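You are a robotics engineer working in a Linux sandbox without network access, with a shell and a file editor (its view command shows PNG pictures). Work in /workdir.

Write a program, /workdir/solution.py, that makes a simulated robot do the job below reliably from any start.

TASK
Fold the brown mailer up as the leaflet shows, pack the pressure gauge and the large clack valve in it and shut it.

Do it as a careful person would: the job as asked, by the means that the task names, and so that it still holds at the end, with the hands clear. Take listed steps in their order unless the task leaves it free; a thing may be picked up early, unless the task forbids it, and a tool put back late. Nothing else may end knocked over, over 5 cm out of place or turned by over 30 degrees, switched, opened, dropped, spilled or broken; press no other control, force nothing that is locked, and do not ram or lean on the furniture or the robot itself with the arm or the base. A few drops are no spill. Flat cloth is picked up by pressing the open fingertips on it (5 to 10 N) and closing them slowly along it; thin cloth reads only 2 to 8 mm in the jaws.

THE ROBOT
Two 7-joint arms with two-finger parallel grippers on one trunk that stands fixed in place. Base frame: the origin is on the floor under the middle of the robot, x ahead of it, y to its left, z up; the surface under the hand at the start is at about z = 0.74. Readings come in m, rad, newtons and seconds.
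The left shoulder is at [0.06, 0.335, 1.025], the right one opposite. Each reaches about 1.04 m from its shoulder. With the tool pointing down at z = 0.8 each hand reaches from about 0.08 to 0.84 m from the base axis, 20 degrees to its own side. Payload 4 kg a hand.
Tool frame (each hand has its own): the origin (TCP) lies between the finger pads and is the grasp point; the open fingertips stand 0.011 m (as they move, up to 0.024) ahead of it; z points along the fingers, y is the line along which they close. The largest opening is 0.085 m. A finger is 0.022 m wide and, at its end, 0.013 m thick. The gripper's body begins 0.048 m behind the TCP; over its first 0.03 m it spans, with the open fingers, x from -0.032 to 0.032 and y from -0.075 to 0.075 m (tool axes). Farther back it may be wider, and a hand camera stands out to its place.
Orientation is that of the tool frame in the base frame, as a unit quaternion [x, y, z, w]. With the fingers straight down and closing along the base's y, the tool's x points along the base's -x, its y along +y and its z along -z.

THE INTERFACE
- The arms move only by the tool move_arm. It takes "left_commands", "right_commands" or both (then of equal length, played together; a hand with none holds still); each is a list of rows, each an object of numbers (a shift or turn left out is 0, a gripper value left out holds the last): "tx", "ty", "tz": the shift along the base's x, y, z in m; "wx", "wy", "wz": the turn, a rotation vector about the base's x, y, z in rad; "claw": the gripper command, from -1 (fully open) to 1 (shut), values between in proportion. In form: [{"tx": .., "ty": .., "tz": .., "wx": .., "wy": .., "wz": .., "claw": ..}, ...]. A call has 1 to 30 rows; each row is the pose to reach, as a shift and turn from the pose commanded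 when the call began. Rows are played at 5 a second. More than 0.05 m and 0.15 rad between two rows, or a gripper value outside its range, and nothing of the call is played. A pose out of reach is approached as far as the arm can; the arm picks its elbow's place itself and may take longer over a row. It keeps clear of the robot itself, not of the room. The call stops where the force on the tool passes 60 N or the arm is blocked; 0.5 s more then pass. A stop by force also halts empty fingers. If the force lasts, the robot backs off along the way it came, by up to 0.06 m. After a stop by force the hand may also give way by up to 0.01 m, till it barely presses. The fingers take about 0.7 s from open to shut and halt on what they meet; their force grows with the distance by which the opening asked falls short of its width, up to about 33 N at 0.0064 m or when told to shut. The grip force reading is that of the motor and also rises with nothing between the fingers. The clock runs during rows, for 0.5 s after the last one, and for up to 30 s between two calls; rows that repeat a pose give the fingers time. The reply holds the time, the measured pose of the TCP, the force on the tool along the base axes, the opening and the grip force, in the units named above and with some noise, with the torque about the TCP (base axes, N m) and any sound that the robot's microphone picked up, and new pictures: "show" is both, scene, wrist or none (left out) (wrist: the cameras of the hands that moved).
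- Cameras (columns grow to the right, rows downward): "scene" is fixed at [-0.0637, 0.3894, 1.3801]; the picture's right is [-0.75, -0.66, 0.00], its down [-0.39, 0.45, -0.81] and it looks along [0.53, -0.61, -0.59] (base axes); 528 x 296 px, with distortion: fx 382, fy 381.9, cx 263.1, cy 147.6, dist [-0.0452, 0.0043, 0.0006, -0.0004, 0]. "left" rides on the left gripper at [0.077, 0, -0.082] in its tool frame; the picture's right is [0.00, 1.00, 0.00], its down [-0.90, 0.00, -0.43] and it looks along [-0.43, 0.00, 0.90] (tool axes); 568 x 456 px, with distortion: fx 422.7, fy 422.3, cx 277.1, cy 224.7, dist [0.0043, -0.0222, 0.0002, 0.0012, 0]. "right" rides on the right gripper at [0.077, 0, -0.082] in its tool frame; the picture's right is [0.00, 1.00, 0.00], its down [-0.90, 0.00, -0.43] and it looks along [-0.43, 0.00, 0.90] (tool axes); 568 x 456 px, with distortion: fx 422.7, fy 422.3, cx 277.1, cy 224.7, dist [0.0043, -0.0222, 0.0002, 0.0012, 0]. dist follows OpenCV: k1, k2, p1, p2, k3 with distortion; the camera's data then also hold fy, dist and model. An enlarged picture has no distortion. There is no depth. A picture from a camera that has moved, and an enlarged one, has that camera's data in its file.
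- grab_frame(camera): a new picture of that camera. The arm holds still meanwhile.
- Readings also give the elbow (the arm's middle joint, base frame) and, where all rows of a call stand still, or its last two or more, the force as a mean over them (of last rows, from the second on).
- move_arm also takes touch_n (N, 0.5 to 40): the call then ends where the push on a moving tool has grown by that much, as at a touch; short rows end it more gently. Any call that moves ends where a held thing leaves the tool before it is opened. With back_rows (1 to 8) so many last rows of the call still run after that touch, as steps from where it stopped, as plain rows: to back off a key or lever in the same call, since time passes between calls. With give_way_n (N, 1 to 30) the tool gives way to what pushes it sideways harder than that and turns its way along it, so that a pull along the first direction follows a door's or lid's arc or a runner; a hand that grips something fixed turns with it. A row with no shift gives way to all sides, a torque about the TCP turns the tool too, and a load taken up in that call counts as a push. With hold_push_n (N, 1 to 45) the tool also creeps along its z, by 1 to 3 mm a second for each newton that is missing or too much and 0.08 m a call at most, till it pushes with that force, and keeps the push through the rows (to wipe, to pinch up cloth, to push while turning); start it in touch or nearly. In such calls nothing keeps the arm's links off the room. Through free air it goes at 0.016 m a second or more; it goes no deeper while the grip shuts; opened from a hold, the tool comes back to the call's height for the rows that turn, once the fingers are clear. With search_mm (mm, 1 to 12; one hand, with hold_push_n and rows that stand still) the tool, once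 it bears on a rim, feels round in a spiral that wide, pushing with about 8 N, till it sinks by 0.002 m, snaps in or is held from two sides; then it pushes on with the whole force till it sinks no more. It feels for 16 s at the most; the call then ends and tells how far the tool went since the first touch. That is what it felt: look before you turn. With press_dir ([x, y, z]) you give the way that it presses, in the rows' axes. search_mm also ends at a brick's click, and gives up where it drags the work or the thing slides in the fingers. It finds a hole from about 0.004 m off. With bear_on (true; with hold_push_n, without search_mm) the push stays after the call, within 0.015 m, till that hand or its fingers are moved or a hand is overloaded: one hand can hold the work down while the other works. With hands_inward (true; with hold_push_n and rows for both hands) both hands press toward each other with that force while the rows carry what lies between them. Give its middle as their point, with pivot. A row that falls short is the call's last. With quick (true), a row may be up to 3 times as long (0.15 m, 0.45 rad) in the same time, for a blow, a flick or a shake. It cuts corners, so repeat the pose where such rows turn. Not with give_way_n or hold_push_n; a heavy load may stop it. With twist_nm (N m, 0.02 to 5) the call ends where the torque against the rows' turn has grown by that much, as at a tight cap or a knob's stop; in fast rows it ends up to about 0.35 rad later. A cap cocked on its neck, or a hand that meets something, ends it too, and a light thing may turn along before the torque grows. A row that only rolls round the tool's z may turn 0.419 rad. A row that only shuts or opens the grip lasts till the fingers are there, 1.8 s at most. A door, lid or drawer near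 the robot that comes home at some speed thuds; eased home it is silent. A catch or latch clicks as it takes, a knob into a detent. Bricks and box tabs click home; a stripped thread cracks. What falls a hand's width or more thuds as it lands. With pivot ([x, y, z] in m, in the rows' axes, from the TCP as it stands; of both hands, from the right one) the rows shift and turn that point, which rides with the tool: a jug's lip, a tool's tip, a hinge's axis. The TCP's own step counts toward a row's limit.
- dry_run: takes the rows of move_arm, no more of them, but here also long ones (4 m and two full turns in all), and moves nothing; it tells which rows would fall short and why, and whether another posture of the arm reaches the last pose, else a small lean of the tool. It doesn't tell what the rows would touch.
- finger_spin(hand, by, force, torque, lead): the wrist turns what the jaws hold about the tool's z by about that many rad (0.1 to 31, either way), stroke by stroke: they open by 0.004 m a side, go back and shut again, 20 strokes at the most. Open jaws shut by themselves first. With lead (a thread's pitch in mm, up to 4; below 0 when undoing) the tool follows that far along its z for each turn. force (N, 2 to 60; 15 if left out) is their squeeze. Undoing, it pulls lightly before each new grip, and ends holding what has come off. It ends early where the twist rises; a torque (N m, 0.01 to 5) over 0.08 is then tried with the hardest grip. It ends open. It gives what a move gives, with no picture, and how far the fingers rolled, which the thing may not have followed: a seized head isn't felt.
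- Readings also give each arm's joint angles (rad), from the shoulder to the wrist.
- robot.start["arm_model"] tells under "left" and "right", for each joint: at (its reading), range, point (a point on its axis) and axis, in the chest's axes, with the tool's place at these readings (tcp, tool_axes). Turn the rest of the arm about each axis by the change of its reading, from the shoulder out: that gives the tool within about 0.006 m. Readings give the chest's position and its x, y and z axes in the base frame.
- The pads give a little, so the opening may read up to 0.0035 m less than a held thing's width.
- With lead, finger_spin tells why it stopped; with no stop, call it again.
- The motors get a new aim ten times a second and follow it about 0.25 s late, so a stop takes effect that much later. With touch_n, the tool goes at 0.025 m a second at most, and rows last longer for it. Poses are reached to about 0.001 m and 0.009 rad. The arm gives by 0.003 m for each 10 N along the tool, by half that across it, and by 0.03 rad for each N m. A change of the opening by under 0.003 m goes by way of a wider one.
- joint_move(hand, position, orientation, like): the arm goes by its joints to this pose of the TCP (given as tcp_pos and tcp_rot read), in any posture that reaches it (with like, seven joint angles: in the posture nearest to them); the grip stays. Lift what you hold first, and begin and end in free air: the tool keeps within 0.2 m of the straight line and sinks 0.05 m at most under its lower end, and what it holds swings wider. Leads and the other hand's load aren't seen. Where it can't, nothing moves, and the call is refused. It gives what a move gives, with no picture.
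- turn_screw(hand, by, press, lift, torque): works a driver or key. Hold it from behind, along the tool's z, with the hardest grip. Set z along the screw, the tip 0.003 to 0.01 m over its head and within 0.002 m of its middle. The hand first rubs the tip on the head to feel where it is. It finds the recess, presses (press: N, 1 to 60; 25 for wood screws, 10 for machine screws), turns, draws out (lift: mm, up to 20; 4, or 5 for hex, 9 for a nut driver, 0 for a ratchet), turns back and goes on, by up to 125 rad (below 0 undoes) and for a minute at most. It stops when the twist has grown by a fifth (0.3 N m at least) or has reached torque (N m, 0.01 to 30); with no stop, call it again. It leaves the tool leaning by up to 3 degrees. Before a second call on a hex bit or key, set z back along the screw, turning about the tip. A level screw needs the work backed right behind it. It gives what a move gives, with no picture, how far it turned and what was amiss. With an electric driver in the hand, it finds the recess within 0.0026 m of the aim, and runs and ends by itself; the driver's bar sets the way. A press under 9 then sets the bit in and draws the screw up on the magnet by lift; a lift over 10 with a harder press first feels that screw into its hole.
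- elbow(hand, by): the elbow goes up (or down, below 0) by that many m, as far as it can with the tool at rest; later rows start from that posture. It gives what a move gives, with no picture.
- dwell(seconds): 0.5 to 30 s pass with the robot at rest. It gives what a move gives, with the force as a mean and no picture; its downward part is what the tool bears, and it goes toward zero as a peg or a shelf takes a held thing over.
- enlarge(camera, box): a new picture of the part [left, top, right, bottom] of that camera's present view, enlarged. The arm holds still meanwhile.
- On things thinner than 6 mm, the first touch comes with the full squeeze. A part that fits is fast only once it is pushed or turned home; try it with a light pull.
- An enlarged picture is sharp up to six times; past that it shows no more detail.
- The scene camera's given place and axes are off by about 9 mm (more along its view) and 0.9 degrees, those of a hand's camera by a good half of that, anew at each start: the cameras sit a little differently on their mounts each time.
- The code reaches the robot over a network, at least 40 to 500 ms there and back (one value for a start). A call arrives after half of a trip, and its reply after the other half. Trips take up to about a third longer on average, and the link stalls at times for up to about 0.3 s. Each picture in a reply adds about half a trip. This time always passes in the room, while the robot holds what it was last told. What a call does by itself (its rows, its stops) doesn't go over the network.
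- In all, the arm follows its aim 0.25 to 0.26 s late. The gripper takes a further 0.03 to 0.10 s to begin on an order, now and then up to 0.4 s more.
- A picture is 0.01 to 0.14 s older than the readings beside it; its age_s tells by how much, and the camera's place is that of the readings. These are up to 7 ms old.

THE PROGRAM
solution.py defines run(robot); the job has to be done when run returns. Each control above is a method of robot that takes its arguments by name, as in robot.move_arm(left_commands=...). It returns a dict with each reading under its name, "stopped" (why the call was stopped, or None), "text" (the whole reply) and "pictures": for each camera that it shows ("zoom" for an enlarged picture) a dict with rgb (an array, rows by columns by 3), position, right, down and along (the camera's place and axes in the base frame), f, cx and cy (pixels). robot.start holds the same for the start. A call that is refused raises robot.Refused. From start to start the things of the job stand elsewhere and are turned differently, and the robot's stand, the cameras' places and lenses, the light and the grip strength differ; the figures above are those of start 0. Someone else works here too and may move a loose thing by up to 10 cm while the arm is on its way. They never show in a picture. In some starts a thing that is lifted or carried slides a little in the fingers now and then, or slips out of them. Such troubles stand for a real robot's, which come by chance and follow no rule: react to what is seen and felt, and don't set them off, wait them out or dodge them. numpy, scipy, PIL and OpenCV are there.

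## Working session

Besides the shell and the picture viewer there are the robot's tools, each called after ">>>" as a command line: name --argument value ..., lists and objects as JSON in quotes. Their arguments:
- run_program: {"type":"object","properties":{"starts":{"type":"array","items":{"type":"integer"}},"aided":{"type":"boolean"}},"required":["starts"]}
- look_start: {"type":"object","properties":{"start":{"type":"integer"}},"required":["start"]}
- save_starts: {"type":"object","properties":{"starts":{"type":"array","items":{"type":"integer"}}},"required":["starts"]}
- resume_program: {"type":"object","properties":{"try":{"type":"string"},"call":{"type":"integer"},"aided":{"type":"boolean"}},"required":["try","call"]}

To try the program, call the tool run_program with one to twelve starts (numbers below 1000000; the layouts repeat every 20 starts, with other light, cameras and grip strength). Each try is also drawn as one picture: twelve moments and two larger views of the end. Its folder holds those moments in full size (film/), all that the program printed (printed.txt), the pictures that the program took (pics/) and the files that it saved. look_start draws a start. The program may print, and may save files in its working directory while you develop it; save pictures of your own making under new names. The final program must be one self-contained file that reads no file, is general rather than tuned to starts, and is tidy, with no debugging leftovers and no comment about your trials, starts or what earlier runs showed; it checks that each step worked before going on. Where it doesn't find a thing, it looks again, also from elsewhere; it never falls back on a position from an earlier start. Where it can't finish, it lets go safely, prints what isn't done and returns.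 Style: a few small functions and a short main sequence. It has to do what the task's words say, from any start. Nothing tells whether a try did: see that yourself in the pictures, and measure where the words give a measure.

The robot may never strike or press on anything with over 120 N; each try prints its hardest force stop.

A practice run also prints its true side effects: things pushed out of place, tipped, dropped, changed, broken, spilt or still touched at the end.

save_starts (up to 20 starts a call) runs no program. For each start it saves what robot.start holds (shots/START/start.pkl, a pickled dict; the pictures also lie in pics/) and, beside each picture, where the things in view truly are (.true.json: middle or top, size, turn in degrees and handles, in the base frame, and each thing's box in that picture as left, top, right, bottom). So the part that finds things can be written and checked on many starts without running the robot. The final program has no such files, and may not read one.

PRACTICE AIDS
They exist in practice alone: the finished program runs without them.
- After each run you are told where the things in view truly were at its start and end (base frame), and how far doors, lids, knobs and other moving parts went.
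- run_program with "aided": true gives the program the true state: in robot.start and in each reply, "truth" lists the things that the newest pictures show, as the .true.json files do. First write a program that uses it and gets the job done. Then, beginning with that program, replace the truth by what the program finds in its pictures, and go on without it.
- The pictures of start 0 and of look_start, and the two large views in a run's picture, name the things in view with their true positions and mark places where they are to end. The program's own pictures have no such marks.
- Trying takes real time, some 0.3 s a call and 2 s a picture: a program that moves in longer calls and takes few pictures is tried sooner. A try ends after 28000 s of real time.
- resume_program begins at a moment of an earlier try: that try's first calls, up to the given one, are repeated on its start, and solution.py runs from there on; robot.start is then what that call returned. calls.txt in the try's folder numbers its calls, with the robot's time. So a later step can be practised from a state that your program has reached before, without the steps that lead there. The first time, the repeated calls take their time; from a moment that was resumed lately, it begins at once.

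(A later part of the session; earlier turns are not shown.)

>>> run_program --starts '[44,51,52,53,54,55,56,57,59,60,61,62]' --aided true

```text
start 44: the program ran to its end; ended at 816 s after 303 calls; force stops 0; side effects: none; picture: runs/069_start44/film.png
truly, at the start (base frame, m): brown mailer middle [0.408, -0.259, 0.741], turned -99.0 degrees; pressure gauge middle [0.456, 0.113, 0.748], turned -128.0 degrees; brown mailer inside top [0.412, -0.26, 0.743], turned -99.0 degrees; large clack valve middle [0.393, 0.026, 0.749], turned -164.0 degrees; whistle bowl middle [0.477, 0.245, 0.799], turned -90.0 degrees; brown mailer left inner wall middle [0.436, -0.081, 0.741], turned to -0.0 degrees (shut 90.0, open 0.0); brown mailer right back ear middle [0.472, -0.373, 0.741], turned to 0.0 degrees (shut 90.0, open 0.0); whistle disc middle [0.409, 0.243, 0.758], turned -90.0 degrees; brown mailer right wall top middle [0.386, -0.405, 0.741], turned to -0.0 degrees (shut 90.0, open 0.0); brown mailer right lid wing middle [0.554, -0.378, 0.741], turned to 0.0 degrees (shut 90.0, open 0.0); brown mailer right outer wall middle [0.391, -0.372, 0.741], turned to -0.0 degrees (shut 90.0, open 0.0); brown mailer left wall top middle [0.431, -0.113, 0.741], turned to -0.0 degrees (shut 90.0, open 0.0); brown mailer right inner wall middle [0.381, -0.438, 0.741], turned to -0.0 degrees (shut 90.0, open 0.0); brown mailer back wall middle [0.49, -0.272, 0.741], turned to -0.0 degrees (shut 90.0, open 0.0); brown mailer left outer wall middle [0.426, -0.147, 0.741], turned to -0.0 degrees (shut 90.0, open 0.0); whistle bell middle [0.483, 0.315, 0.773], turned -90.0 degrees
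truly, at the end (base frame, m): brown mailer middle [0.399, -0.126, 0.741], turned -91.0 degrees; brown mailer left wall top middle [0.4, -0.046, 0.803], turned to 81.8 degrees (shut 90.0, open 0.0); brown mailer left outer wall middle [0.4, -0.042, 0.772], turned to 89.6 degrees (shut 90.0, open 0.0); brown mailer left lid wing middle [0.401, -0.055, 0.779], turned to 91.9 degrees (shut 90.0, open 0.0); brown mailer left inner wall middle [0.4, -0.049, 0.774], turned to 97.4 degrees (shut 90.0, open 0.0); brown mailer left front ear middle [0.368, -0.045, 0.772], turned to 89.4 degrees (shut 90.0, open 0.0); brown mailer lid middle [0.399, -0.126, 0.801], turned to 90.6 degrees (shut 90.0, open 0.0); brown mailer tuck flap middle [0.35, -0.125, 0.772], turned to 88.8 degrees (shut 90.0, open 0.0); brown mailer front wall middle [0.345, -0.125, 0.772], turned to 85.4 degrees (shut 90.0, open 0.0); brown mailer back wall middle [0.45, -0.126, 0.772], turned to 91.3 degrees (shut 90.0, open 0.0); brown mailer right wall top middle [0.398, -0.206, 0.803], turned to 89.6 degrees (shut 90.0, open 0.0); brown mailer right front ear middle [0.366, -0.206, 0.772], turned to 89.4 degrees (shut 90.0, open 0.0); brown mailer right outer wall middle [0.398, -0.209, 0.772], turned to 89.5 degrees (shut 90.0, open 0.0); brown mailer right inner wall middle [0.398, -0.202, 0.773], turned to 89.7 degrees (shut 90.0, open 0.0); whistle disc middle [0.409, 0.243, 0.758], turned -90.0 degrees; whistle bowl middle [0.477, 0.245, 0.799], turned -90.0 degrees
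truly, parts that move: brown mailer left inner wall turns from 90 (shut) to 0 (open) degrees: -0 at the start, -0 to 100.8 on the way, 97.4 at the end; brown mailer right back ear turns from 90 (shut) to 0 (open) degrees: 0 at the start, -25.8 to 149.2 on the way, 89.4 at the end; brown mailer right wall top turns from 90 (shut) to 0 (open) degrees: -0 at the start, -1.4 to 97.1 on the way, 89.6 at the end; brown mailer right lid wing turns from 90 (shut) to 0 (open) degrees: 0 at the start, -0.3 to 154.3 on the way, 89 at the end; brown mailer right outer wall turns from 90 (shut) to 0 (open) degrees: -0 at the start, -0 to 90.4 on the way, 89.5 at the end; brown mailer left wall top turns from 90 (shut) to 0 (open) degrees: -0 at the start, -1.2 to 96.6 on the way, 81.8 at the end; brown mailer right inner wall turns from 90 (shut) to 0 (open) degrees: -0 at the start, -0 to 100.9 on the way, 89.7 at the end; brown mailer back wall turns from 90 (shut) to 0 (open) degrees: -0 at the start, -0 to 147.2 on the way, 91.3 at the end
The mailer is folded, packed and shut.

start 51: the program ran to its end; ended at 707 s after 270 calls; force stops 0; side effects: none; picture: runs/069_start51/film.png
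truly, at the start (base frame, m): brown mailer middle [0.488, -0.144, 0.741], turned -133.0 degrees; pressure gauge middle [0.561, 0.157, 0.748], turned -107.0 degrees; brown mailer inside top [0.491, -0.147, 0.743], turned -133.0 degrees; large clack valve middle [0.509, 0.282, 0.749], turned -173.0 degrees; brown mailer right back ear middle [0.477, -0.274, 0.741], turned to 0.0 degrees (shut 90.0, open 0.0); brown mailer right outer wall middle [0.41, -0.227, 0.741], turned to -0.0 degrees (shut 90.0, open 0.0); brown mailer back wall middle [0.548, -0.2, 0.741], turned to -0.0 degrees (shut 90.0, open 0.0); brown mailer right lid wing middle [0.542, -0.324, 0.741], turned to 0.0 degrees (shut 90.0, open 0.0); brown mailer right wall top middle [0.387, -0.251, 0.741], turned to -0.0 degrees (shut 90.0, open 0.0); brown mailer right inner wall middle [0.364, -0.275, 0.741], turned to -0.0 degrees (shut 90.0, open 0.0); brown mailer lid middle [0.607, -0.255, 0.741], turned to -0.0 degrees (shut 90.0, open 0.0); brown mailer right front ear middle [0.36, -0.163, 0.741], turned to -0.0 degrees (shut 90.0, open 0.0); brown mailer front wall middle [0.429, -0.088, 0.741], turned to 0.0 degrees (shut 90.0, open 0.0); brown mailer left back ear middle [0.617, -0.125, 0.741], turned to 0.0 degrees (shut 90.0, open 0.0); brown mailer tuck flap middle [0.662, -0.308, 0.741], turned to -0.0 degrees (shut 90.0, open 0.0); brown mailer left lid wing middle [0.671, -0.187, 0.741], turned to 0.0 degrees (shut 90.0, open 0.0)
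truly, at the end (base frame, m): brown mailer middle [0.431, -0.129, 0.741], turned -92.0 degrees; brown mailer left wall top middle [0.435, -0.049, 0.803], turned to 86.4 degrees (shut 90.0, open 0.0); brown mailer left lid wing middle [0.435, -0.058, 0.779], turned to 92.1 degrees (shut 90.0, open 0.0); brown mailer left outer wall middle [0.435, -0.046, 0.772], turned to 89.6 degrees (shut 90.0, open 0.0); brown mailer left inner wall middle [0.435, -0.053, 0.773], turned to 93.0 degrees (shut 90.0, open 0.0); brown mailer left front ear middle [0.404, -0.048, 0.772], turned to 89.4 degrees (shut 90.0, open 0.0); brown mailer lid middle [0.432, -0.129, 0.801], turned to 90.4 degrees (shut 90.0, open 0.0); brown mailer tuck flap middle [0.382, -0.127, 0.773], turned to 89.0 degrees (shut 90.0, open 0.0); brown mailer front wall middle [0.378, -0.127, 0.772], turned to 85.8 degrees (shut 90.0, open 0.0); brown mailer back wall middle [0.482, -0.132, 0.772], turned to 91.3 degrees (shut 90.0, open 0.0); brown mailer right wall top middle [0.428, -0.21, 0.803], turned to 81.8 degrees (shut 90.0, open 0.0); brown mailer right front ear middle [0.397, -0.208, 0.772], turned to 89.4 degrees (shut 90.0, open 0.0); brown mailer right outer wall middle [0.428, -0.213, 0.772], turned to 89.6 degrees (shut 90.0, open 0.0); brown mailer right inner wall middle [0.428, -0.206, 0.774], turned to 97.5 degrees (shut 90.0, open 0.0); green t-shirt middle [0.507, -0.559, 0.773]; whistle disc middle [0.509, 0.393, 0.758], turned -90.0 degrees
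truly, parts that move: brown mailer right back ear turns from 90 (shut) to 0 (open) degrees: 0 at the start, -27.8 to 152.3 on the way, 89.4 at the end; brown mailer right outer wall turns from 90 (shut) to 0 (open) degrees: -0 at the start, -0 to 90.4 on the way, 89.6 at the end; brown mailer back wall turns from 90 (shut) to 0 (open) degrees: -0 at the start, -0.1 to 148.3 on the way, 91.3 at the end; brown mailer right lid wing turns from 90 (shut) to 0 (open) degrees: 0 at the start, 0 to 153.9 on the way, 89 at the end; brown mailer right wall top turns from 90 (shut) to 0 (open) degrees: -0 at the start, -1.5 to 97.6 on the way, 81.8 at the end; brown mailer right inner wall turns from 90 (shut) to 0 (open) degrees: -0 at the start, -0 to 108.5 on the way, 97.5 at the end; brown mailer lid turns from 90 (shut) to 0 (open) degrees: -0 at the start, -0.6 to 90.4 on the way, 90.4 at the end; brown mailer right front ear turns from 90 (shut) to 0 (open) degrees: -0 at the start, -25.4 to 153.1 on the way, 89.4 at the end
The mailer is folded, packed and shut.

start 52: the program ran to its end; ended at 762 s after 305 calls; force stops 0; side effects: none; picture: runs/069_start52/film.png
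truly, at the start (base frame, m): brown mailer middle [0.452, -0.174, 0.741], turned -1.0 degrees; pressure gauge middle [0.456, 0.136, 0.748], turned 130.0 degrees; brown mailer inside top [0.452, -0.17, 0.743], turned -1.0 degrees; large clack valve middle [0.314, 0.161, 0.749], turned -113.0 degrees; brown mailer tuck flap middle [0.458, 0.065, 0.741], turned to -0.0 degrees (shut 90.0, open 0.0); whistle bowl middle [0.477, 0.295, 0.799], turned -90.0 degrees; brown mailer right lid wing middle [0.55, -0.014, 0.741], turned to 0.0 degrees (shut 90.0, open 0.0); brown mailer lid middle [0.456, -0.012, 0.741], turned to -0.0 degrees (shut 90.0, open 0.0); brown mailer front wall middle [0.45, -0.256, 0.741], turned to 0.0 degrees (shut 90.0, open 0.0); brown mailer right front ear middle [0.553, -0.257, 0.741], turned to -0.0 degrees (shut 90.0, open 0.0); brown mailer left front ear middle [0.348, -0.252, 0.741], turned to -0.0 degrees (shut 90.0, open 0.0); whistle bell middle [0.483, 0.365, 0.773], turned -90.0 degrees; brown mailer left lid wing middle [0.362, -0.01, 0.741], turned to 0.0 degrees (shut 90.0, open 0.0); brown mailer right back ear middle [0.556, -0.096, 0.741], turned to 0.0 degrees (shut 90.0, open 0.0); brown mailer right outer wall middle [0.566, -0.177, 0.741], turned to -0.0 degrees (shut 90.0, open 0.0); brown mailer back wall middle [0.454, -0.092, 0.741], turned to -0.0 degrees (shut 90.0, open 0.0)
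truly, at the end (base frame, m): brown mailer middle [0.387, -0.123, 0.741], turned -89.0 degrees; brown mailer left wall top middle [0.385, -0.042, 0.803], turned to 84.8 degrees (shut 90.0, open 0.0); brown mailer left outer wall middle [0.385, -0.039, 0.772], turned to 89.6 degrees (shut 90.0, open 0.0); brown mailer left lid wing middle [0.387, -0.051, 0.778], turned to 91.5 degrees (shut 90.0, open 0.0); brown mailer left inner wall middle [0.385, -0.046, 0.773], turned to 94.5 degrees (shut 90.0, open 0.0); brown mailer left front ear middle [0.354, -0.043, 0.772], turned to 89.4 degrees (shut 90.0, open 0.0); brown mailer lid middle [0.387, -0.123, 0.8], turned to 91.2 degrees (shut 90.0, open 0.0); brown mailer back wall middle [0.437, -0.122, 0.772], turned to 91.3 degrees (shut 90.0, open 0.0); brown mailer tuck flap middle [0.338, -0.123, 0.771], turned to 88.2 degrees (shut 90.0, open 0.0); brown mailer front wall middle [0.333, -0.123, 0.772], turned to 85.4 degrees (shut 90.0, open 0.0); brown mailer right wall top middle [0.388, -0.203, 0.803], turned to 90.3 degrees (shut 90.0, open 0.0); brown mailer right front ear middle [0.357, -0.203, 0.772], turned to 89.4 degrees (shut 90.0, open 0.0); brown mailer right outer wall middle [0.388, -0.206, 0.772], turned to 89.5 degrees (shut 90.0, open 0.0); brown mailer right inner wall middle [0.388, -0.199, 0.773], turned to 89.0 degrees (shut 90.0, open 0.0); whistle disc middle [0.409, 0.293, 0.758], turned -90.0 degrees; whistle bowl middle [0.477, 0.295, 0.799], turned -90.0 degrees
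truly, parts that move: brown mailer tuck flap turns from 90 (shut) to 0 (open) degrees: -0 at the start, -0 to 113 on the way, 88.2 at the end; brown mailer right lid wing turns from 90 (shut) to 0 (open) degrees: 0 at the start, -0.2 to 154.1 on the way, 89 at the end; brown mailer lid turns from 90 (shut) to 0 (open) degrees: -0 at the start, -1.1 to 91.3 on the way, 91.2 at the end; brown mailer front wall turns from 90 (shut) to 0 (open) degrees: 0 at the start, -0.3 to 144.9 on the way, 85.4 at the end; brown mailer right front ear turns from 90 (shut) to 0 (open) degrees: -0 at the start, -23.5 to 151.4 on the way, 89.4 at the end; brown mailer left front ear turns from 90 (shut) to 0 (open) degrees: -0 at the start, -23.5 to 150.2 on the way, 89.4 at the end; brown mailer left lid wing turns from 90 (shut) to 0 (open) degrees: 0 at the start, -0.2 to 172 on the way, 91.5 at the end; brown mailer right back ear turns from 90 (shut) to 0 (open) degrees: 0 at the start, -27.9 to 150.9 on the way, 89.4 at the end
The mailer is folded, packed and shut.

start 53: the program ran to its end; ended at 737 s after 293 calls; force stops 0; side effects: none; picture: runs/069_start53/film.png
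truly, at the start (base frame, m): brown mailer middle [0.322, -0.256, 0.741], turned -76.0 degrees; pressure gauge middle [0.383, 0.017, 0.748], turned 147.0 degrees; brown mailer inside top [0.326, -0.255, 0.743], turned -76.0 degrees; large clack valve middle [0.477, -0.002, 0.749], turned -37.0 degrees; brown mailer left inner wall middle [0.277, -0.081, 0.741], turned to -0.0 degrees (shut 90.0, open 0.0); brown mailer left back ear middle [0.375, -0.136, 0.741], turned to 0.0 degrees (shut 90.0, open 0.0); brown mailer right inner wall middle [0.367, -0.431, 0.741], turned to -0.0 degrees (shut 90.0, open 0.0); brown mailer left wall top middle [0.286, -0.112, 0.741], turned to -0.0 degrees (shut 90.0, open 0.0); brown mailer left lid wing middle [0.456, -0.124, 0.741], turned to 0.0 degrees (shut 90.0, open 0.0); brown mailer right lid wing middle [0.503, -0.307, 0.741], turned to 0.0 degrees (shut 90.0, open 0.0); brown mailer right back ear middle [0.426, -0.335, 0.741], turned to 0.0 degrees (shut 90.0, open 0.0); brown mailer right wall top middle [0.359, -0.399, 0.741], turned to -0.0 degrees (shut 90.0, open 0.0); whistle bowl middle [0.477, 0.245, 0.799], turned -90.0 degrees; whistle disc middle [0.409, 0.243, 0.758], turned -90.0 degrees; brown mailer left outer wall middle [0.294, -0.145, 0.741], turned to -0.0 degrees (shut 90.0, open 0.0); green t-shirt middle [0.407, -0.709, 0.773]
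truly, at the end (base frame, m): brown mailer middle [0.395, -0.136, 0.741], turned -90.0 degrees; brown mailer left wall top middle [0.396, -0.056, 0.803], turned to 86.9 degrees (shut 90.0, open 0.0); brown mailer left lid wing middle [0.396, -0.065, 0.779], turned to 91.5 degrees (shut 90.0, open 0.0); brown mailer left outer wall middle [0.396, -0.053, 0.772], turned to 89.5 degrees (shut 90.0, open 0.0); brown mailer left inner wall middle [0.396, -0.06, 0.773], turned to 92.4 degrees (shut 90.0, open 0.0); brown mailer left front ear middle [0.365, -0.056, 0.772], turned to 89.4 degrees (shut 90.0, open 0.0); brown mailer lid middle [0.396, -0.136, 0.801], turned to 90.2 degrees (shut 90.0, open 0.0); brown mailer tuck flap middle [0.346, -0.136, 0.773], turned to 89.2 degrees (shut 90.0, open 0.0); brown mailer back wall middle [0.446, -0.137, 0.772], turned to 91.3 degrees (shut 90.0, open 0.0); brown mailer front wall middle [0.342, -0.136, 0.772], turned to 86.1 degrees (shut 90.0, open 0.0); brown mailer right wall top middle [0.395, -0.217, 0.803], turned to 89.0 degrees (shut 90.0, open 0.0); brown mailer right front ear middle [0.364, -0.217, 0.772], turned to 89.4 degrees (shut 90.0, open 0.0); brown mailer right outer wall middle [0.395, -0.22, 0.772], turned to 89.5 degrees (shut 90.0, open 0.0); brown mailer right inner wall middle [0.395, -0.213, 0.773], turned to 90.3 degrees (shut 90.0, open 0.0); green t-shirt middle [0.407, -0.709, 0.773]
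truly, parts that move: brown mailer left inner wall turns from 90 (shut) to 0 (open) degrees: -0 at the start, -0 to 100.4 on the way, 92.4 at the end; brown mailer left back ear turns from 90 (shut) to 0 (open) degrees: 0 at the start, -27.9 to 155.3 on the way, 89.5 at the end; brown mailer right inner wall turns from 90 (shut) to 0 (open) degrees: -0 at the start, -0 to 105.1 on the way, 90.3 at the end; brown mailer left wall top turns from 90 (shut) to 0 (open) degrees: -0 at the start, -1.4 to 97.4 on the way, 86.9 at the end; brown mailer left lid wing turns from 90 (shut) to 0 (open) degrees: 0 at the start, 0 to 172 on the way, 91.5 at the end; brown mailer right lid wing turns from 90 (shut) to 0 (open) degrees: 0 at the start, 0 to 152.6 on the way, 89 at the end; brown mailer right back ear turns from 90 (shut) to 0 (open) degrees: 0 at the start, -27.9 to 147.4 on the way, 89.4 at the end; brown mailer right wall top turns from 90 (shut) to 0 (open) degrees: -0 at the start, -1.4 to 97.5 on the way, 89 at the end
The mailer is folded, packed and shut.

start 54: the program ran to its end; ended at 797 s after 295 calls; force stops 0; side effects: none; picture: runs/069_start54/film.png
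truly, at the start (base frame, m): brown mailer middle [0.494, -0.077, 0.741], turned 164.0 degrees; pressure gauge middle [0.422, 0.115, 0.748], turned -173.0 degrees; brown mailer inside top [0.493, -0.081, 0.743], turned 164.0 degrees; large clack valve middle [0.507, 0.274, 0.749], turned 156.0 degrees; brown mailer back wall middle [0.471, -0.156, 0.741], turned to -0.0 degrees (shut 90.0, open 0.0); brown mailer left back ear middle [0.569, -0.184, 0.741], turned to 0.0 degrees (shut 90.0, open 0.0); brown mailer left lid wing middle [0.538, -0.26, 0.741], turned to 0.0 degrees (shut 90.0, open 0.0); brown mailer lid middle [0.448, -0.233, 0.741], turned to -0.0 degrees (shut 90.0, open 0.0); brown mailer left outer wall middle [0.603, -0.11, 0.741], turned to -0.0 degrees (shut 90.0, open 0.0); brown mailer left wall top middle [0.636, -0.119, 0.741], turned to -0.0 degrees (shut 90.0, open 0.0); brown mailer right back ear middle [0.373, -0.126, 0.741], turned to 0.0 degrees (shut 90.0, open 0.0); brown mailer tuck flap middle [0.426, -0.307, 0.741], turned to -0.0 degrees (shut 90.0, open 0.0); brown mailer right lid wing middle [0.357, -0.207, 0.741], turned to 0.0 degrees (shut 90.0, open 0.0); brown mailer left inner wall middle [0.667, -0.129, 0.741], turned to -0.0 degrees (shut 90.0, open 0.0); brown mailer front wall middle [0.517, 0.001, 0.741], turned to 0.0 degrees (shut 90.0, open 0.0); brown mailer left front ear middle [0.615, -0.029, 0.741], turned to -0.0 degrees (shut 90.0, open 0.0)
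truly, at the end (base frame, m): brown mailer middle [0.43, -0.131, 0.741], turned -92.0 degrees; brown mailer left wall top middle [0.433, -0.051, 0.803], turned to 82.4 degrees (shut 90.0, open 0.0); brown mailer left outer wall middle [0.433, -0.048, 0.772], turned to 89.6 degrees (shut 90.0, open 0.0); brown mailer left lid wing middle [0.434, -0.059, 0.778], turned to 90.0 degrees (shut 90.0, open 0.0); brown mailer left inner wall middle [0.433, -0.055, 0.774], turned to 96.9 degrees (shut 90.0, open 0.0); brown mailer left front ear middle [0.402, -0.05, 0.772], turned to 89.4 degrees (shut 90.0, open 0.0); brown mailer lid middle [0.43, -0.131, 0.8], turned to 91.3 degrees (shut 90.0, open 0.0); brown mailer back wall middle [0.481, -0.133, 0.772], turned to 91.3 degrees (shut 90.0, open 0.0); brown mailer tuck flap middle [0.381, -0.13, 0.771], turned to 88.2 degrees (shut 90.0, open 0.0); brown mailer front wall middle [0.377, -0.13, 0.772], turned to 86.0 degrees (shut 90.0, open 0.0); brown mailer right wall top middle [0.427, -0.212, 0.803], turned to 87.3 degrees (shut 90.0, open 0.0); brown mailer right front ear middle [0.397, -0.21, 0.772], turned to 89.4 degrees (shut 90.0, open 0.0); brown mailer right outer wall middle [0.427, -0.215, 0.772], turned to 89.5 degrees (shut 90.0, open 0.0); brown mailer right inner wall middle [0.428, -0.208, 0.773], turned to 92.0 degrees (shut 90.0, open 0.0); green t-shirt middle [0.457, -0.559, 0.773]; mailer leaflet middle [0.83, -0.062, 0.873], turned -89.0 degrees
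truly, parts that move: brown mailer back wall turns from 90 (shut) to 0 (open) degrees: -0 at the start, -0.2 to 148.3 on the way, 91.3 at the end; brown mailer left back ear turns from 90 (shut) to 0 (open) degrees: 0 at the start, -27.8 to 151.2 on the way, 89.5 at the end; brown mailer left lid wing turns from 90 (shut) to 0 (open) degrees: 0 at the start, 0 to 172 on the way, 90 at the end; brown mailer lid turns from 90 (shut) to 0 (open) degrees: -0 at the start, -0.8 to 91.4 on the way, 91.3 at the end; brown mailer left outer wall turns from 90 (shut) to 0 (open) degrees: -0 at the start, -0.8 to 90.4 on the way, 89.6 at the end; brown mailer left wall top turns from 90 (shut) to 0 (open) degrees: -0 at the start, -1.1 to 97.8 on the way, 82.4 at the end; brown mailer right back ear turns from 90 (shut) to 0 (open) degrees: 0 at the start, -27.8 to 153.2 on the way, 89.4 at the end; brown mailer tuck flap turns from 90 (shut) to 0 (open) degrees: -0 at the start, -0 to 114.3 on the way, 88.2 at the end
The mailer is folded, packed and shut.

start 55: the program ran to its end; ended at 763 s after 275 calls; force stops 0; side effects: none; picture: runs/069_start55/film.png
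truly, at the start (base frame, m): brown mailer middle [0.47, -0.014, 0.741], turned -147.0 degrees; pressure gauge middle [0.364, 0.203, 0.748], turned -159.0 degrees; brown mailer inside top [0.472, -0.018, 0.743], turned -147.0 degrees; large clack valve middle [0.505, 0.201, 0.749], turned -108.0 degrees; whistle bowl middle [0.477, 0.345, 0.799], turned -90.0 degrees; whistle bell middle [0.483, 0.415, 0.773], turned -90.0 degrees; whistle disc middle [0.409, 0.343, 0.758], turned -90.0 degrees; brown mailer back wall middle [0.515, -0.083, 0.741], turned to -0.0 degrees (shut 90.0, open 0.0); copper washer middle [0.413, 0.4, 0.759], turned -90.0 degrees; brown mailer lid middle [0.558, -0.151, 0.741], turned to -0.0 degrees (shut 90.0, open 0.0); brown mailer left back ear middle [0.6, -0.026, 0.741], turned to 0.0 degrees (shut 90.0, open 0.0); brown mailer left lid wing middle [0.638, -0.099, 0.741], turned to 0.0 degrees (shut 90.0, open 0.0); brown mailer right back ear middle [0.428, -0.138, 0.741], turned to 0.0 degrees (shut 90.0, open 0.0); brown mailer right lid wing middle [0.479, -0.202, 0.741], turned to 0.0 degrees (shut 90.0, open 0.0); brown mailer left outer wall middle [0.566, 0.048, 0.741], turned to -0.0 degrees (shut 90.0, open 0.0); valve bonnet middle [0.413, 0.465, 0.768], turned -90.0 degrees
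truly, at the end (base frame, m): brown mailer middle [0.401, -0.13, 0.741], turned -91.0 degrees; brown mailer left wall top middle [0.403, -0.049, 0.803], turned to 86.0 degrees (shut 90.0, open 0.0); brown mailer left outer wall middle [0.403, -0.046, 0.772], turned to 89.5 degrees (shut 90.0, open 0.0); brown mailer left lid wing middle [0.404, -0.058, 0.778], turned to 89.8 degrees (shut 90.0, open 0.0); brown mailer left inner wall middle [0.403, -0.053, 0.773], turned to 93.3 degrees (shut 90.0, open 0.0); brown mailer left front ear middle [0.372, -0.049, 0.772], turned to 89.4 degrees (shut 90.0, open 0.0); brown mailer lid middle [0.401, -0.13, 0.8], turned to 91.3 degrees (shut 90.0, open 0.0); brown mailer tuck flap middle [0.352, -0.128, 0.771], turned to 88.2 degrees (shut 90.0, open 0.0); brown mailer back wall middle [0.452, -0.131, 0.772], turned to 91.3 degrees (shut 90.0, open 0.0); brown mailer front wall middle [0.347, -0.128, 0.772], turned to 85.4 degrees (shut 90.0, open 0.0); brown mailer right wall top middle [0.399, -0.21, 0.803], turned to 87.6 degrees (shut 90.0, open 0.0); brown mailer right front ear middle [0.368, -0.209, 0.772], turned to 89.4 degrees (shut 90.0, open 0.0); brown mailer right outer wall middle [0.399, -0.213, 0.772], turned to 89.5 degrees (shut 90.0, open 0.0); brown mailer right inner wall middle [0.399, -0.206, 0.773], turned to 91.7 degrees (shut 90.0, open 0.0); whistle disc middle [0.409, 0.343, 0.758], turned -90.0 degrees; whistle bowl middle [0.477, 0.345, 0.799], turned -90.0 degrees
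truly, parts that move: brown mailer back wall turns from 90 (shut) to 0 (open) degrees: -0 at the start, -0.1 to 147.3 on the way, 91.3 at the end; brown mailer lid turns from 90 (shut) to 0 (open) degrees: -0 at the start, -0.6 to 91.4 on the way, 91.3 at the end; brown mailer left back ear turns from 90 (shut) to 0 (open) degrees: 0 at the start, -26.2 to 149.4 on the way, 89.5 at the end; brown mailer left lid wing turns from 90 (shut) to 0 (open) degrees: 0 at the start, 0 to 172 on the way, 89.8 at the end; brown mailer right back ear turns from 90 (shut) to 0 (open) degrees: 0 at the start, -26.2 to 148.5 on the way, 89.4 at the end; brown mailer right lid wing turns from 90 (shut) to 0 (open) degrees: 0 at the start, 0 to 154.2 on the way, 89 at the end; brown mailer left outer wall turns from 90 (shut) to 0 (open) degrees: -0 at the start, -0.8 to 90.4 on the way, 89.5 at the end; brown mailer tuck flap turns from 90 (shut) to 0 (open) degrees: -0 at the start, -0 to 114.1 on the way, 88.2 at the end
The mailer is folded, packed and shut.

start 56: the program ran to its end; ended at 740 s after 271 calls; force stops 0; side effects: none; picture: runs/069_start56/film.png
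truly, at the start (base frame, m): brown mailer middle [0.507, 0.086, 0.741], turned -159.0 degrees; pressure gauge middle [0.309, 0.223, 0.748], turned -138.0 degrees; brown mailer inside top [0.509, 0.082, 0.743], turned -159.0 degrees; large clack valve middle [0.415, 0.283, 0.749], turned -162.0 degrees; whistle bowl middle [0.527, 0.445, 0.799], turned -90.0 degrees; whistle disc middle [0.459, 0.443, 0.758], turned -90.0 degrees; whistle bell middle [0.533, 0.515, 0.773], turned -90.0 degrees; copper washer middle [0.463, 0.5, 0.759], turned -90.0 degrees; valve bonnet middle [0.463, 0.565, 0.768], turned -90.0 degrees; brown mailer right lid wing middle [0.478, -0.1, 0.741], turned to 0.0 degrees (shut 90.0, open 0.0); brown mailer right back ear middle [0.441, -0.026, 0.741], turned to 0.0 degrees (shut 90.0, open 0.0); spacer sleeve middle [0.533, 0.58, 0.771], turned -90.0 degrees; brown mailer lid middle [0.566, -0.066, 0.741], turned to -0.0 degrees (shut 90.0, open 0.0); brown mailer back wall middle [0.537, 0.009, 0.741], turned to -0.0 degrees (shut 90.0, open 0.0); brown mailer right outer wall middle [0.401, 0.045, 0.741], turned to -0.0 degrees (shut 90.0, open 0.0); brown mailer right wall top middle [0.369, 0.032, 0.741], turned to -0.0 degrees (shut 90.0, open 0.0)
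truly, at the end (base frame, m): brown mailer middle [0.418, -0.131, 0.741], turned -93.0 degrees; brown mailer left wall top middle [0.422, -0.051, 0.803], turned to 85.0 degrees (shut 90.0, open 0.0); brown mailer left lid wing middle [0.423, -0.059, 0.778], turned to 89.1 degrees (shut 90.0, open 0.0); brown mailer left outer wall middle [0.422, -0.047, 0.772], turned to 89.6 degrees (shut 90.0, open 0.0); brown mailer left inner wall middle [0.422, -0.054, 0.773], turned to 94.3 degrees (shut 90.0, open 0.0); brown mailer left front ear middle [0.391, -0.049, 0.772], turned to 89.4 degrees (shut 90.0, open 0.0); brown mailer lid middle [0.418, -0.131, 0.8], turned to 91.0 degrees (shut 90.0, open 0.0); brown mailer tuck flap middle [0.369, -0.128, 0.772], turned to 88.4 degrees (shut 90.0, open 0.0); brown mailer back wall middle [0.469, -0.133, 0.772], turned to 91.3 degrees (shut 90.0, open 0.0); brown mailer front wall middle [0.365, -0.128, 0.772], turned to 85.7 degrees (shut 90.0, open 0.0); brown mailer right wall top middle [0.414, -0.211, 0.803], turned to 89.7 degrees (shut 90.0, open 0.0); brown mailer right front ear middle [0.383, -0.209, 0.772], turned to 89.4 degrees (shut 90.0, open 0.0); brown mailer right outer wall middle [0.414, -0.214, 0.772], turned to 89.5 degrees (shut 90.0, open 0.0); brown mailer right inner wall middle [0.415, -0.207, 0.773], turned to 89.6 degrees (shut 90.0, open 0.0); green t-shirt middle [0.457, -0.509, 0.773]; mailer leaflet middle [0.823, -0.102, 0.873], turned -87.0 degrees
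truly, parts that move: brown mailer right lid wing turns from 90 (shut) to 0 (open) degrees: 0 at the start, -0.2 to 156.9 on the way, 89.8 at the end; brown mailer right back ear turns from 90 (shut) to 0 (open) degrees: 0 at the start, -27.8 to 151.5 on the way, 89.4 at the end; brown mailer lid turns from 90 (shut) to 0 (open) degrees: -0 at the start, -0.3 to 91.1 on the way, 91 at the end; brown mailer back wall turns from 90 (shut) to 0 (open) degrees: -0 at the start, -0.1 to 148.2 on the way, 91.3 at the end; brown mailer right outer wall turns from 90 (shut) to 0 (open) degrees: -0 at the start, -0 to 90.5 on the way, 89.5 at the end; brown mailer right wall top turns from 90 (shut) to 0 (open) degrees: -0 at the start, -0.9 to 97.5 on the way, 89.7 at the end; brown mailer right inner wall turns from 90 (shut) to 0 (open) degrees: -0 at the start, -0.1 to 103.4 on the way, 89.6 at the end; brown mailer tuck flap turns from 90 (shut) to 0 (open) degrees: -0 at the start, -0 to 112.1 on the way, 88.4 at the end
The mailer is folded, packed and shut.

start 57: the program ran to its end; ended at 792 s after 299 calls; force stops 0; side effects: none; picture: runs/069_start57/film.png
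truly, at the start (base frame, m): brown mailer middle [0.461, -0.059, 0.741], turned 178.0 degrees; pressure gauge middle [0.38, 0.208, 0.748], turned -45.0 degrees; brown mailer inside top [0.461, -0.063, 0.743], turned 178.0 degrees; large clack valve middle [0.545, 0.112, 0.749], turned 165.0 degrees; brown mailer left lid wing middle [0.55, -0.224, 0.741], turned to 0.0 degrees (shut 90.0, open 0.0); brown mailer lid middle [0.456, -0.221, 0.741], turned to -0.0 degrees (shut 90.0, open 0.0); brown mailer back wall middle [0.459, -0.141, 0.741], turned to -0.0 degrees (shut 90.0, open 0.0); brown mailer left back ear middle [0.561, -0.143, 0.741], turned to 0.0 degrees (shut 90.0, open 0.0); brown mailer tuck flap middle [0.453, -0.298, 0.741], turned to -0.0 degrees (shut 90.0, open 0.0); whistle bowl middle [0.527, 0.345, 0.799], turned -90.0 degrees; brown mailer left outer wall middle [0.575, -0.063, 0.741], turned to -0.0 degrees (shut 90.0, open 0.0); brown mailer right lid wing middle [0.362, -0.218, 0.741], turned to 0.0 degrees (shut 90.0, open 0.0); brown mailer right back ear middle [0.356, -0.136, 0.741], turned to 0.0 degrees (shut 90.0, open 0.0); brown mailer left wall top middle [0.609, -0.064, 0.741], turned to -0.0 degrees (shut 90.0, open 0.0); whistle disc middle [0.459, 0.343, 0.758], turned -90.0 degrees; whistle bell middle [0.533, 0.415, 0.773], turned -90.0 degrees
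truly, at the end (base frame, m): brown mailer middle [0.419, -0.129, 0.741], turned -92.0 degrees; brown mailer left wall top middle [0.421, -0.048, 0.803], turned to 82.0 degrees (shut 90.0, open 0.0); brown mailer left lid wing middle [0.422, -0.056, 0.779], turned to 89.1 degrees (shut 90.0, open 0.0); brown mailer left outer wall middle [0.421, -0.045, 0.772], turned to 89.6 degrees (shut 90.0, open 0.0); brown mailer left inner wall middle [0.421, -0.052, 0.774], turned to 97.3 degrees (shut 90.0, open 0.0); brown mailer left front ear middle [0.39, -0.047, 0.772], turned to 89.4 degrees (shut 90.0, open 0.0); brown mailer lid middle [0.419, -0.129, 0.801], turned to 90.3 degrees (shut 90.0, open 0.0); brown mailer tuck flap middle [0.369, -0.127, 0.773], turned to 89.1 degrees (shut 90.0, open 0.0); brown mailer back wall middle [0.469, -0.13, 0.772], turned to 91.3 degrees (shut 90.0, open 0.0); brown mailer front wall middle [0.365, -0.127, 0.772], turned to 85.3 degrees (shut 90.0, open 0.0); brown mailer right wall top middle [0.416, -0.209, 0.803], turned to 88.9 degrees (shut 90.0, open 0.0); brown mailer right front ear middle [0.385, -0.208, 0.772], turned to 89.4 degrees (shut 90.0, open 0.0); brown mailer right lid wing middle [0.417, -0.201, 0.779], turned to 89.0 degrees (shut 90.0, open 0.0); brown mailer right outer wall middle [0.416, -0.212, 0.772], turned to 89.5 degrees (shut 90.0, open 0.0); brown mailer right inner wall middle [0.416, -0.205, 0.773], turned to 90.4 degrees (shut 90.0, open 0.0); green t-shirt middle [0.457, -0.609, 0.773]
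truly, parts that move: brown mailer left lid wing turns from 90 (shut) to 0 (open) degrees: 0 at the start, 0 to 172 on the way, 89.1 at the end; brown mailer lid turns from 90 (shut) to 0 (open) degrees: -0 at the start, -1 to 90.4 on the way, 90.3 at the end; brown mailer back wall turns from 90 (shut) to 0 (open) degrees: -0 at the start, -0.1 to 148.7 on the way, 91.3 at the end; brown mailer left back ear turns from 90 (shut) to 0 (open) degrees: 0 at the start, -29.3 to 147.5 on the way, 89.5 at the end; brown mailer tuck flap turns from 90 (shut) to 0 (open) degrees: -0 at the start, -0 to 110.4 on the way, 89.1 at the end; brown mailer left outer wall turns from 90 (shut) to 0 (open) degrees: -0 at the start, -0.9 to 90.4 on the way, 89.6 at the end; brown mailer right lid wing turns from 90 (shut) to 0 (open) degrees: 0 at the start, -0.1 to 152.8 on the way, 89 at the end; brown mailer right back ear turns from 90 (shut) to 0 (open) degrees: 0 at the start, -29.3 to 147.8 on the way, 89.4 at the end
The mailer is folded, packed and shut.

start 59: the program ran to its end; ended at 682 s after 277 calls; force stops 0; side effects: none; picture: runs/069_start59/film.png
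truly, at the start (base frame, m): brown mailer middle [0.379, -0.126, 0.741], turned -103.0 degrees; pressure gauge middle [0.533, 0.272, 0.748], turned -160.0 degrees; brown mailer inside top [0.383, -0.127, 0.743], turned -103.0 degrees; large clack valve middle [0.506, 0.15, 0.749], turned 0.0 degrees; brown mailer lid middle [0.537, -0.164, 0.741], turned to -0.0 degrees (shut 90.0, open 0.0); brown mailer back wall middle [0.459, -0.145, 0.741], turned to -0.0 degrees (shut 90.0, open 0.0); brown mailer right lid wing middle [0.515, -0.256, 0.741], turned to 0.0 degrees (shut 90.0, open 0.0); brown mailer tuck flap middle [0.612, -0.182, 0.741], turned to -0.0 degrees (shut 90.0, open 0.0); brown mailer right back ear middle [0.434, -0.245, 0.741], turned to 0.0 degrees (shut 90.0, open 0.0); brown mailer left lid wing middle [0.559, -0.072, 0.741], turned to 0.0 degrees (shut 90.0, open 0.0); brown mailer left back ear middle [0.481, -0.045, 0.741], turned to 0.0 degrees (shut 90.0, open 0.0); brown mailer right outer wall middle [0.353, -0.237, 0.741], turned to -0.0 degrees (shut 90.0, open 0.0); brown mailer left inner wall middle [0.421, 0.05, 0.741], turned to -0.0 degrees (shut 90.0, open 0.0); whistle bowl middle [0.527, 0.395, 0.799], turned -90.0 degrees; brown mailer right wall top middle [0.345, -0.27, 0.741], turned to -0.0 degrees (shut 90.0, open 0.0); brown mailer left outer wall middle [0.406, -0.015, 0.741], turned to -0.0 degrees (shut 90.0, open 0.0)
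truly, at the end (base frame, m): brown mailer left wall top middle [0.427, -0.046, 0.803], turned to 87.0 degrees (shut 90.0, open 0.0); brown mailer left lid wing middle [0.428, -0.054, 0.779], turned to 89.8 degrees (shut 90.0, open 0.0); brown mailer left outer wall middle [0.428, -0.043, 0.772], turned to 89.5 degrees (shut 90.0, open 0.0); brown mailer left inner wall middle [0.427, -0.05, 0.773], turned to 92.4 degrees (shut 90.0, open 0.0); brown mailer left front ear middle [0.396, -0.045, 0.772], turned to 89.4 degrees (shut 90.0, open 0.0); brown mailer lid middle [0.425, -0.126, 0.801], turned to 90.6 degrees (shut 90.0, open 0.0); brown mailer tuck flap middle [0.376, -0.125, 0.772], turned to 88.8 degrees (shut 90.0, open 0.0); brown mailer back wall middle [0.476, -0.128, 0.772], turned to 91.3 degrees (shut 90.0, open 0.0); brown mailer front wall middle [0.371, -0.125, 0.772], turned to 85.4 degrees (shut 90.0, open 0.0); brown mailer right wall top middle [0.423, -0.206, 0.802], turned to 91.2 degrees (shut 90.0, open 0.0); brown mailer right front ear middle [0.392, -0.205, 0.772], turned to 89.4 degrees (shut 90.0, open 0.0); brown mailer right outer wall middle [0.423, -0.21, 0.772], turned to 89.5 degrees (shut 90.0, open 0.0); brown mailer right lid wing middle [0.424, -0.198, 0.779], turned to 89.8 degrees (shut 90.0, open 0.0); brown mailer right inner wall middle [0.423, -0.203, 0.773], turned to 88.1 degrees (shut 90.0, open 0.0); green t-shirt middle [0.457, -0.559, 0.773]; mailer leaflet middle [0.833, -0.083, 0.873], turned -89.0 degrees
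truly, parts that move: brown mailer lid turns from 90 (shut) to 0 (open) degrees: -0 at the start, -0.9 to 90.7 on the way, 90.6 at the end; brown mailer back wall turns from 90 (shut) to 0 (open) degrees: -0 at the start, -0.2 to 147.7 on the way, 91.3 at the end; brown mailer right lid wing turns from 90 (shut) to 0 (open) degrees: 0 at the start, 0 to 156.9 on the way, 89.8 at the end; brown mailer tuck flap turns from 90 (shut) to 0 (open) degrees: -0 at the start, -0 to 112.1 on the way, 88.8 at the end; brown mailer right back ear turns from 90 (shut) to 0 (open) degrees: 0 at the start, -27.4 to 149.8 on the way, 89.4 at the end; brown mailer left lid wing turns from 90 (shut) to 0 (open) degrees: 0 at the start, 0 to 172 on the way, 89.8 at the end; brown mailer left back ear turns from 90 (shut) to 0 (open) degrees: 0 at the start, -27.4 to 152 on the way, 89.5 at the end; brown mailer right outer wall turns from 90 (shut) to 0 (open) degrees: -0 at the start, -0 to 90.4 on the way, 89.5 at the end
The mailer is folded, packed and shut.

start 60: the program ran to its end; ended at 667 s after 281 calls; force stops 0; side effects: none; picture: runs/069_start60/film.png
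truly, at the start (base frame, m): brown mailer middle [0.368, -0.149, 0.741], turned -93.0 degrees; pressure gauge middle [0.497, 0.061, 0.748], turned 55.0 degrees; brown mailer inside top [0.371, -0.15, 0.743], turned -93.0 degrees; large clack valve middle [0.482, 0.149, 0.749], turned -31.0 degrees; whistle bowl middle [0.477, 0.345, 0.799], turned -90.0 degrees; brown mailer right back ear middle [0.442, -0.256, 0.741], turned to 0.0 degrees (shut 90.0, open 0.0); brown mailer right lid wing middle [0.524, -0.253, 0.741], turned to 0.0 degrees (shut 90.0, open 0.0); brown mailer back wall middle [0.45, -0.154, 0.741], turned to -0.0 degrees (shut 90.0, open 0.0); brown mailer lid middle [0.53, -0.159, 0.741], turned to -0.0 degrees (shut 90.0, open 0.0); brown mailer right outer wall middle [0.361, -0.263, 0.741], turned to -0.0 degrees (shut 90.0, open 0.0); brown mailer right wall top middle [0.359, -0.297, 0.741], turned to -0.0 degrees (shut 90.0, open 0.0); whistle disc middle [0.409, 0.343, 0.758], turned -90.0 degrees; brown mailer right inner wall middle [0.357, -0.33, 0.741], turned to -0.0 degrees (shut 90.0, open 0.0); brown mailer tuck flap middle [0.606, -0.163, 0.741], turned to -0.0 degrees (shut 90.0, open 0.0); whistle bell middle [0.483, 0.415, 0.773], turned -90.0 degrees; copper washer middle [0.413, 0.4, 0.759], turned -90.0 degrees
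truly, at the end (base frame, m): brown mailer middle [0.389, -0.134, 0.741], turned -93.0 degrees; brown mailer left wall top middle [0.392, -0.054, 0.803], turned to 86.3 degrees (shut 90.0, open 0.0); brown mailer left lid wing middle [0.393, -0.062, 0.779], turned to 91.5 degrees (shut 90.0, open 0.0); brown mailer left outer wall middle [0.393, -0.05, 0.772], turned to 89.5 degrees (shut 90.0, open 0.0); brown mailer left inner wall middle [0.392, -0.057, 0.773], turned to 93.0 degrees (shut 90.0, open 0.0); brown mailer left front ear middle [0.361, -0.052, 0.772], turned to 89.4 degrees (shut 90.0, open 0.0); brown mailer lid middle [0.389, -0.134, 0.802], turned to 89.7 degrees (shut 90.0, open 0.0); brown mailer tuck flap middle [0.34, -0.131, 0.774], turned to 89.7 degrees (shut 90.0, open 0.0); brown mailer back wall middle [0.439, -0.136, 0.772], turned to 91.3 degrees (shut 90.0, open 0.0); brown mailer front wall middle [0.335, -0.131, 0.772], turned to 85.5 degrees (shut 90.0, open 0.0); brown mailer right wall top middle [0.385, -0.214, 0.803], turned to 86.2 degrees (shut 90.0, open 0.0); brown mailer right front ear middle [0.354, -0.212, 0.772], turned to 89.4 degrees (shut 90.0, open 0.0); brown mailer right outer wall middle [0.385, -0.217, 0.772], turned to 89.5 degrees (shut 90.0, open 0.0); brown mailer right inner wall middle [0.385, -0.21, 0.773], turned to 93.2 degrees (shut 90.0, open 0.0); green t-shirt middle [0.407, -0.609, 0.773]; mailer leaflet middle [0.773, -0.135, 0.873], turned -90.0 degrees
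truly, parts that move: brown mailer right back ear turns from 90 (shut) to 0 (open) degrees: 0 at the start, -25.5 to 151.3 on the way, 89.4 at the end; brown mailer right lid wing turns from 90 (shut) to 0 (open) degrees: 0 at the start, 0 to 154 on the way, 89 at the end; brown mailer back wall turns from 90 (shut) to 0 (open) degrees: -0 at the start, -0 to 147.1 on the way, 91.3 at the end; brown mailer lid turns from 90 (shut) to 0 (open) degrees: -0 at the start, -0.8 to 89.7 on the way, 89.7 at the end; brown mailer right outer wall turns from 90 (shut) to 0 (open) degrees: -0 at the start, -0 to 90.3 on the way, 89.5 at the end; brown mailer right wall top turns from 90 (shut) to 0 (open) degrees: -0 at the start, -1.5 to 97.5 on the way, 86.2 at the end; brown mailer right inner wall turns from 90 (shut) to 0 (open) degrees: -0 at the start, -0 to 109 on the way, 93.2 at the end; brown mailer tuck flap turns from 90 (shut) to 0 (open) degrees: -0 at the start, -0 to 115.9 on the way, 89.7 at the end
The mailer is folded, packed and shut.

start 61: the program ran to its end; ended at 697 s after 276 calls; force stops 0; side effects: none; picture: runs/069_start61/film.png
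truly, at the start (base frame, m): brown mailer middle [0.433, -0.122, 0.741], turned -120.0 degrees; pressure gauge middle [0.436, 0.228, 0.748], turned -113.0 degrees; brown mailer inside top [0.436, -0.124, 0.743], turned -120.0 degrees; large clack valve middle [0.585, 0.238, 0.749], turned -48.0 degrees; whistle bowl middle [0.527, 0.395, 0.799], turned -90.0 degrees; whistle bell middle [0.533, 0.465, 0.773], turned -90.0 degrees; whistle disc middle [0.459, 0.393, 0.758], turned -90.0 degrees; copper washer middle [0.463, 0.45, 0.759], turned -90.0 degrees; brown mailer back wall middle [0.503, -0.163, 0.741], turned to -0.0 degrees (shut 90.0, open 0.0); brown mailer lid middle [0.573, -0.204, 0.741], turned to -0.0 degrees (shut 90.0, open 0.0); brown mailer left back ear middle [0.554, -0.074, 0.741], turned to 0.0 degrees (shut 90.0, open 0.0); brown mailer left lid wing middle [0.62, -0.123, 0.741], turned to 0.0 degrees (shut 90.0, open 0.0); brown mailer right back ear middle [0.45, -0.251, 0.741], turned to 0.0 degrees (shut 90.0, open 0.0); brown mailer right lid wing middle [0.525, -0.285, 0.741], turned to 0.0 degrees (shut 90.0, open 0.0); brown mailer left outer wall middle [0.49, -0.023, 0.741], turned to -0.0 degrees (shut 90.0, open 0.0); brown mailer tuck flap middle [0.639, -0.243, 0.741], turned to -0.0 degrees (shut 90.0, open 0.0)
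truly, at the end (base frame, m): brown mailer middle [0.44, -0.129, 0.741], turned -91.0 degrees; brown mailer left wall top middle [0.442, -0.049, 0.803], turned to 85.5 degrees (shut 90.0, open 0.0); brown mailer left lid wing middle [0.442, -0.058, 0.779], turned to 90.9 degrees (shut 90.0, open 0.0); brown mailer left outer wall middle [0.442, -0.046, 0.772], turned to 89.6 degrees (shut 90.0, open 0.0); brown mailer left inner wall middle [0.442, -0.053, 0.773], turned to 93.8 degrees (shut 90.0, open 0.0); brown mailer left front ear middle [0.411, -0.049, 0.772], turned to 89.4 degrees (shut 90.0, open 0.0); brown mailer lid middle [0.44, -0.129, 0.801], turned to 90.5 degrees (shut 90.0, open 0.0); brown mailer tuck flap middle [0.391, -0.128, 0.773], turned to 89.0 degrees (shut 90.0, open 0.0); brown mailer back wall middle [0.491, -0.131, 0.772], turned to 91.3 degrees (shut 90.0, open 0.0); brown mailer front wall middle [0.386, -0.128, 0.772], turned to 85.7 degrees (shut 90.0, open 0.0); brown mailer right wall top middle [0.438, -0.21, 0.803], turned to 89.5 degrees (shut 90.0, open 0.0); brown mailer right front ear middle [0.407, -0.209, 0.772], turned to 89.4 degrees (shut 90.0, open 0.0); brown mailer right outer wall middle [0.438, -0.213, 0.772], turned to 89.5 degrees (shut 90.0, open 0.0); brown mailer right inner wall middle [0.438, -0.206, 0.773], turned to 89.8 degrees (shut 90.0, open 0.0); green t-shirt middle [0.457, -0.559, 0.773]; mailer leaflet middle [0.827, -0.09, 0.873], turned -90.0 degrees
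truly, parts that move: brown mailer back wall turns from 90 (shut) to 0 (open) degrees: -0 at the start, -0 to 148.5 on the way, 91.3 at the end; brown mailer lid turns from 90 (shut) to 0 (open) degrees: -0 at the start, -1.2 to 90.5 on the way, 90.5 at the end; brown mailer left back ear turns from 90 (shut) to 0 (open) degrees: 0 at the start, -28.3 to 149.5 on the way, 89.5 at the end; brown mailer left lid wing turns from 90 (shut) to 0 (open) degrees: 0 at the start, 0 to 172 on the way, 90.9 at the end; brown mailer right back ear turns from 90 (shut) to 0 (open) degrees: 0 at the start, -28.3 to 150 on the way, 89.4 at the end; brown mailer right lid wing turns from 90 (shut) to 0 (open) degrees: 0 at the start, 0 to 153.3 on the way, 89 at the end; brown mailer left outer wall turns from 90 (shut) to 0 (open) degrees: -0 at the start, -0.5 to 90.4 on the way, 89.6 at the end; brown mailer tuck flap turns from 90 (shut) to 0 (open) degrees: -0 at the start, -0 to 112.3 on the way, 89 at the end
The mailer is folded, packed and shut.

start 62: the program ran to its end; ended at 753 s after 302 calls; force stops 0; side effects: none; picture: runs/069_start62/film.png
truly, at the start (base frame, m): brown mailer middle [0.353, -0.259, 0.741], turned -111.0 degrees; pressure gauge middle [0.372, 0.081, 0.748], turned -174.0 degrees; brown mailer inside top [0.357, -0.261, 0.743], turned -111.0 degrees; large clack valve middle [0.432, 0.149, 0.749], turned 23.0 degrees; brown mailer right lid wing middle [0.472, -0.405, 0.741], turned to 0.0 degrees (shut 90.0, open 0.0); green t-shirt middle [0.457, -0.709, 0.773]; brown mailer tuck flap middle [0.577, -0.344, 0.741], turned to -0.0 degrees (shut 90.0, open 0.0); brown mailer left inner wall middle [0.417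, -0.09, 0.741], turned to -0.0 degrees (shut 90.0, open 0.0); brown mailer right back ear middle [0.392, -0.384, 0.741], turned to 0.0 degrees (shut 90.0, open 0.0); brown mailer left wall top middle [0.406, -0.121, 0.741], turned to -0.0 degrees (shut 90.0, open 0.0); brown mailer lid middle [0.505, -0.317, 0.741], turned to -0.0 degrees (shut 90.0, open 0.0); brown mailer left front ear middle [0.314, -0.135, 0.741], turned to -0.0 degrees (shut 90.0, open 0.0); brown mailer left outer wall middle [0.394, -0.153, 0.741], turned to -0.0 degrees (shut 90.0, open 0.0); brown mailer back wall middle [0.43, -0.288, 0.741], turned to -0.0 degrees (shut 90.0, open 0.0); brown mailer right inner wall middle [0.289, -0.428, 0.741], turned to -0.0 degrees (shut 90.0, open 0.0); brown mailer right wall top middle [0.301, -0.398, 0.741], turned to -0.0 degrees (shut 90.0, open 0.0)
truly, at the end (base frame, m): brown mailer middle [0.421, -0.136, 0.741], turned -95.0 degrees; brown mailer left wall top middle [0.428, -0.056, 0.803], turned to 82.3 degrees (shut 90.0, open 0.0); brown mailer left lid wing middle [0.428, -0.064, 0.779], turned to 89.1 degrees (shut 90.0, open 0.0); brown mailer left outer wall middle [0.428, -0.053, 0.772], turned to 89.6 degrees (shut 90.0, open 0.0); brown mailer left inner wall middle [0.428, -0.06, 0.774], turned to 96.9 degrees (shut 90.0, open 0.0); brown mailer left front ear middle [0.396, -0.054, 0.773], turned to 89.4 degrees (shut 90.0, open 0.0); brown mailer lid middle [0.421, -0.136, 0.801], turned to 90.3 degrees (shut 90.0, open 0.0); brown mailer tuck flap middle [0.372, -0.132, 0.773], turned to 89.0 degrees (shut 90.0, open 0.0); brown mailer back wall middle [0.472, -0.141, 0.772], turned to 91.3 degrees (shut 90.0, open 0.0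); brown mailer front wall middle [0.366, -0.131, 0.771], turned to 83.4 degrees (shut 90.0, open 0.0); brown mailer right wall top middle [0.414, -0.216, 0.803], turned to 82.5 degrees (shut 90.0, open 0.0); brown mailer right front ear middle [0.382, -0.213, 0.773], turned to 89.4 degrees (shut 90.0, open 0.0); brown mailer right outer wall middle [0.414, -0.219, 0.772], turned to 89.6 degrees (shut 90.0, open 0.0); brown mailer right inner wall middle [0.414, -0.212, 0.774], turned to 96.8 degrees (shut 90.0, open 0.0); whistle disc middle [0.459, 0.243, 0.758], turned -90.0 degrees; whistle bowl middle [0.527, 0.245, 0.799], turned -90.0 degrees
truly, parts that move: brown mailer right lid wing turns from 90 (shut) to 0 (open) degrees: 0 at the start, -0.4 to 155.3 on the way, 89 at the end; brown mailer tuck flap turns from 90 (shut) to 0 (open) degrees: -0 at the start, -0 to 109.9 on the way, 89 at the end; brown mailer left inner wall turns from 90 (shut) to 0 (open) degrees: -0 at the start, -0 to 109.8 on the way, 96.9 at the end; brown mailer right back ear turns from 90 (shut) to 0 (open) degrees: 0 at the start, -27.4 to 152.6 on the way, 89.4 at the end; brown mailer left wall top turns from 90 (shut) to 0 (open) degrees: -0 at the start, -1.4 to 89.9 on the way, 82.3 at the end; brown mailer lid turns from 90 (shut) to 0 (open) degrees: -0 at the start, -1.3 to 90.3 on the way, 90.3 at the end; brown mailer left front ear turns from 90 (shut) to 0 (open) degrees: -0 at the start, -25.9 to 150.8 on the way, 89.4 at the end; brown mailer left outer wall turns from 90 (shut) to 0 (open) degrees: -0 at the start, -0.4 to 91.2 on the way, 89.6 at the end
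The mailer is folded, packed and shut.
```

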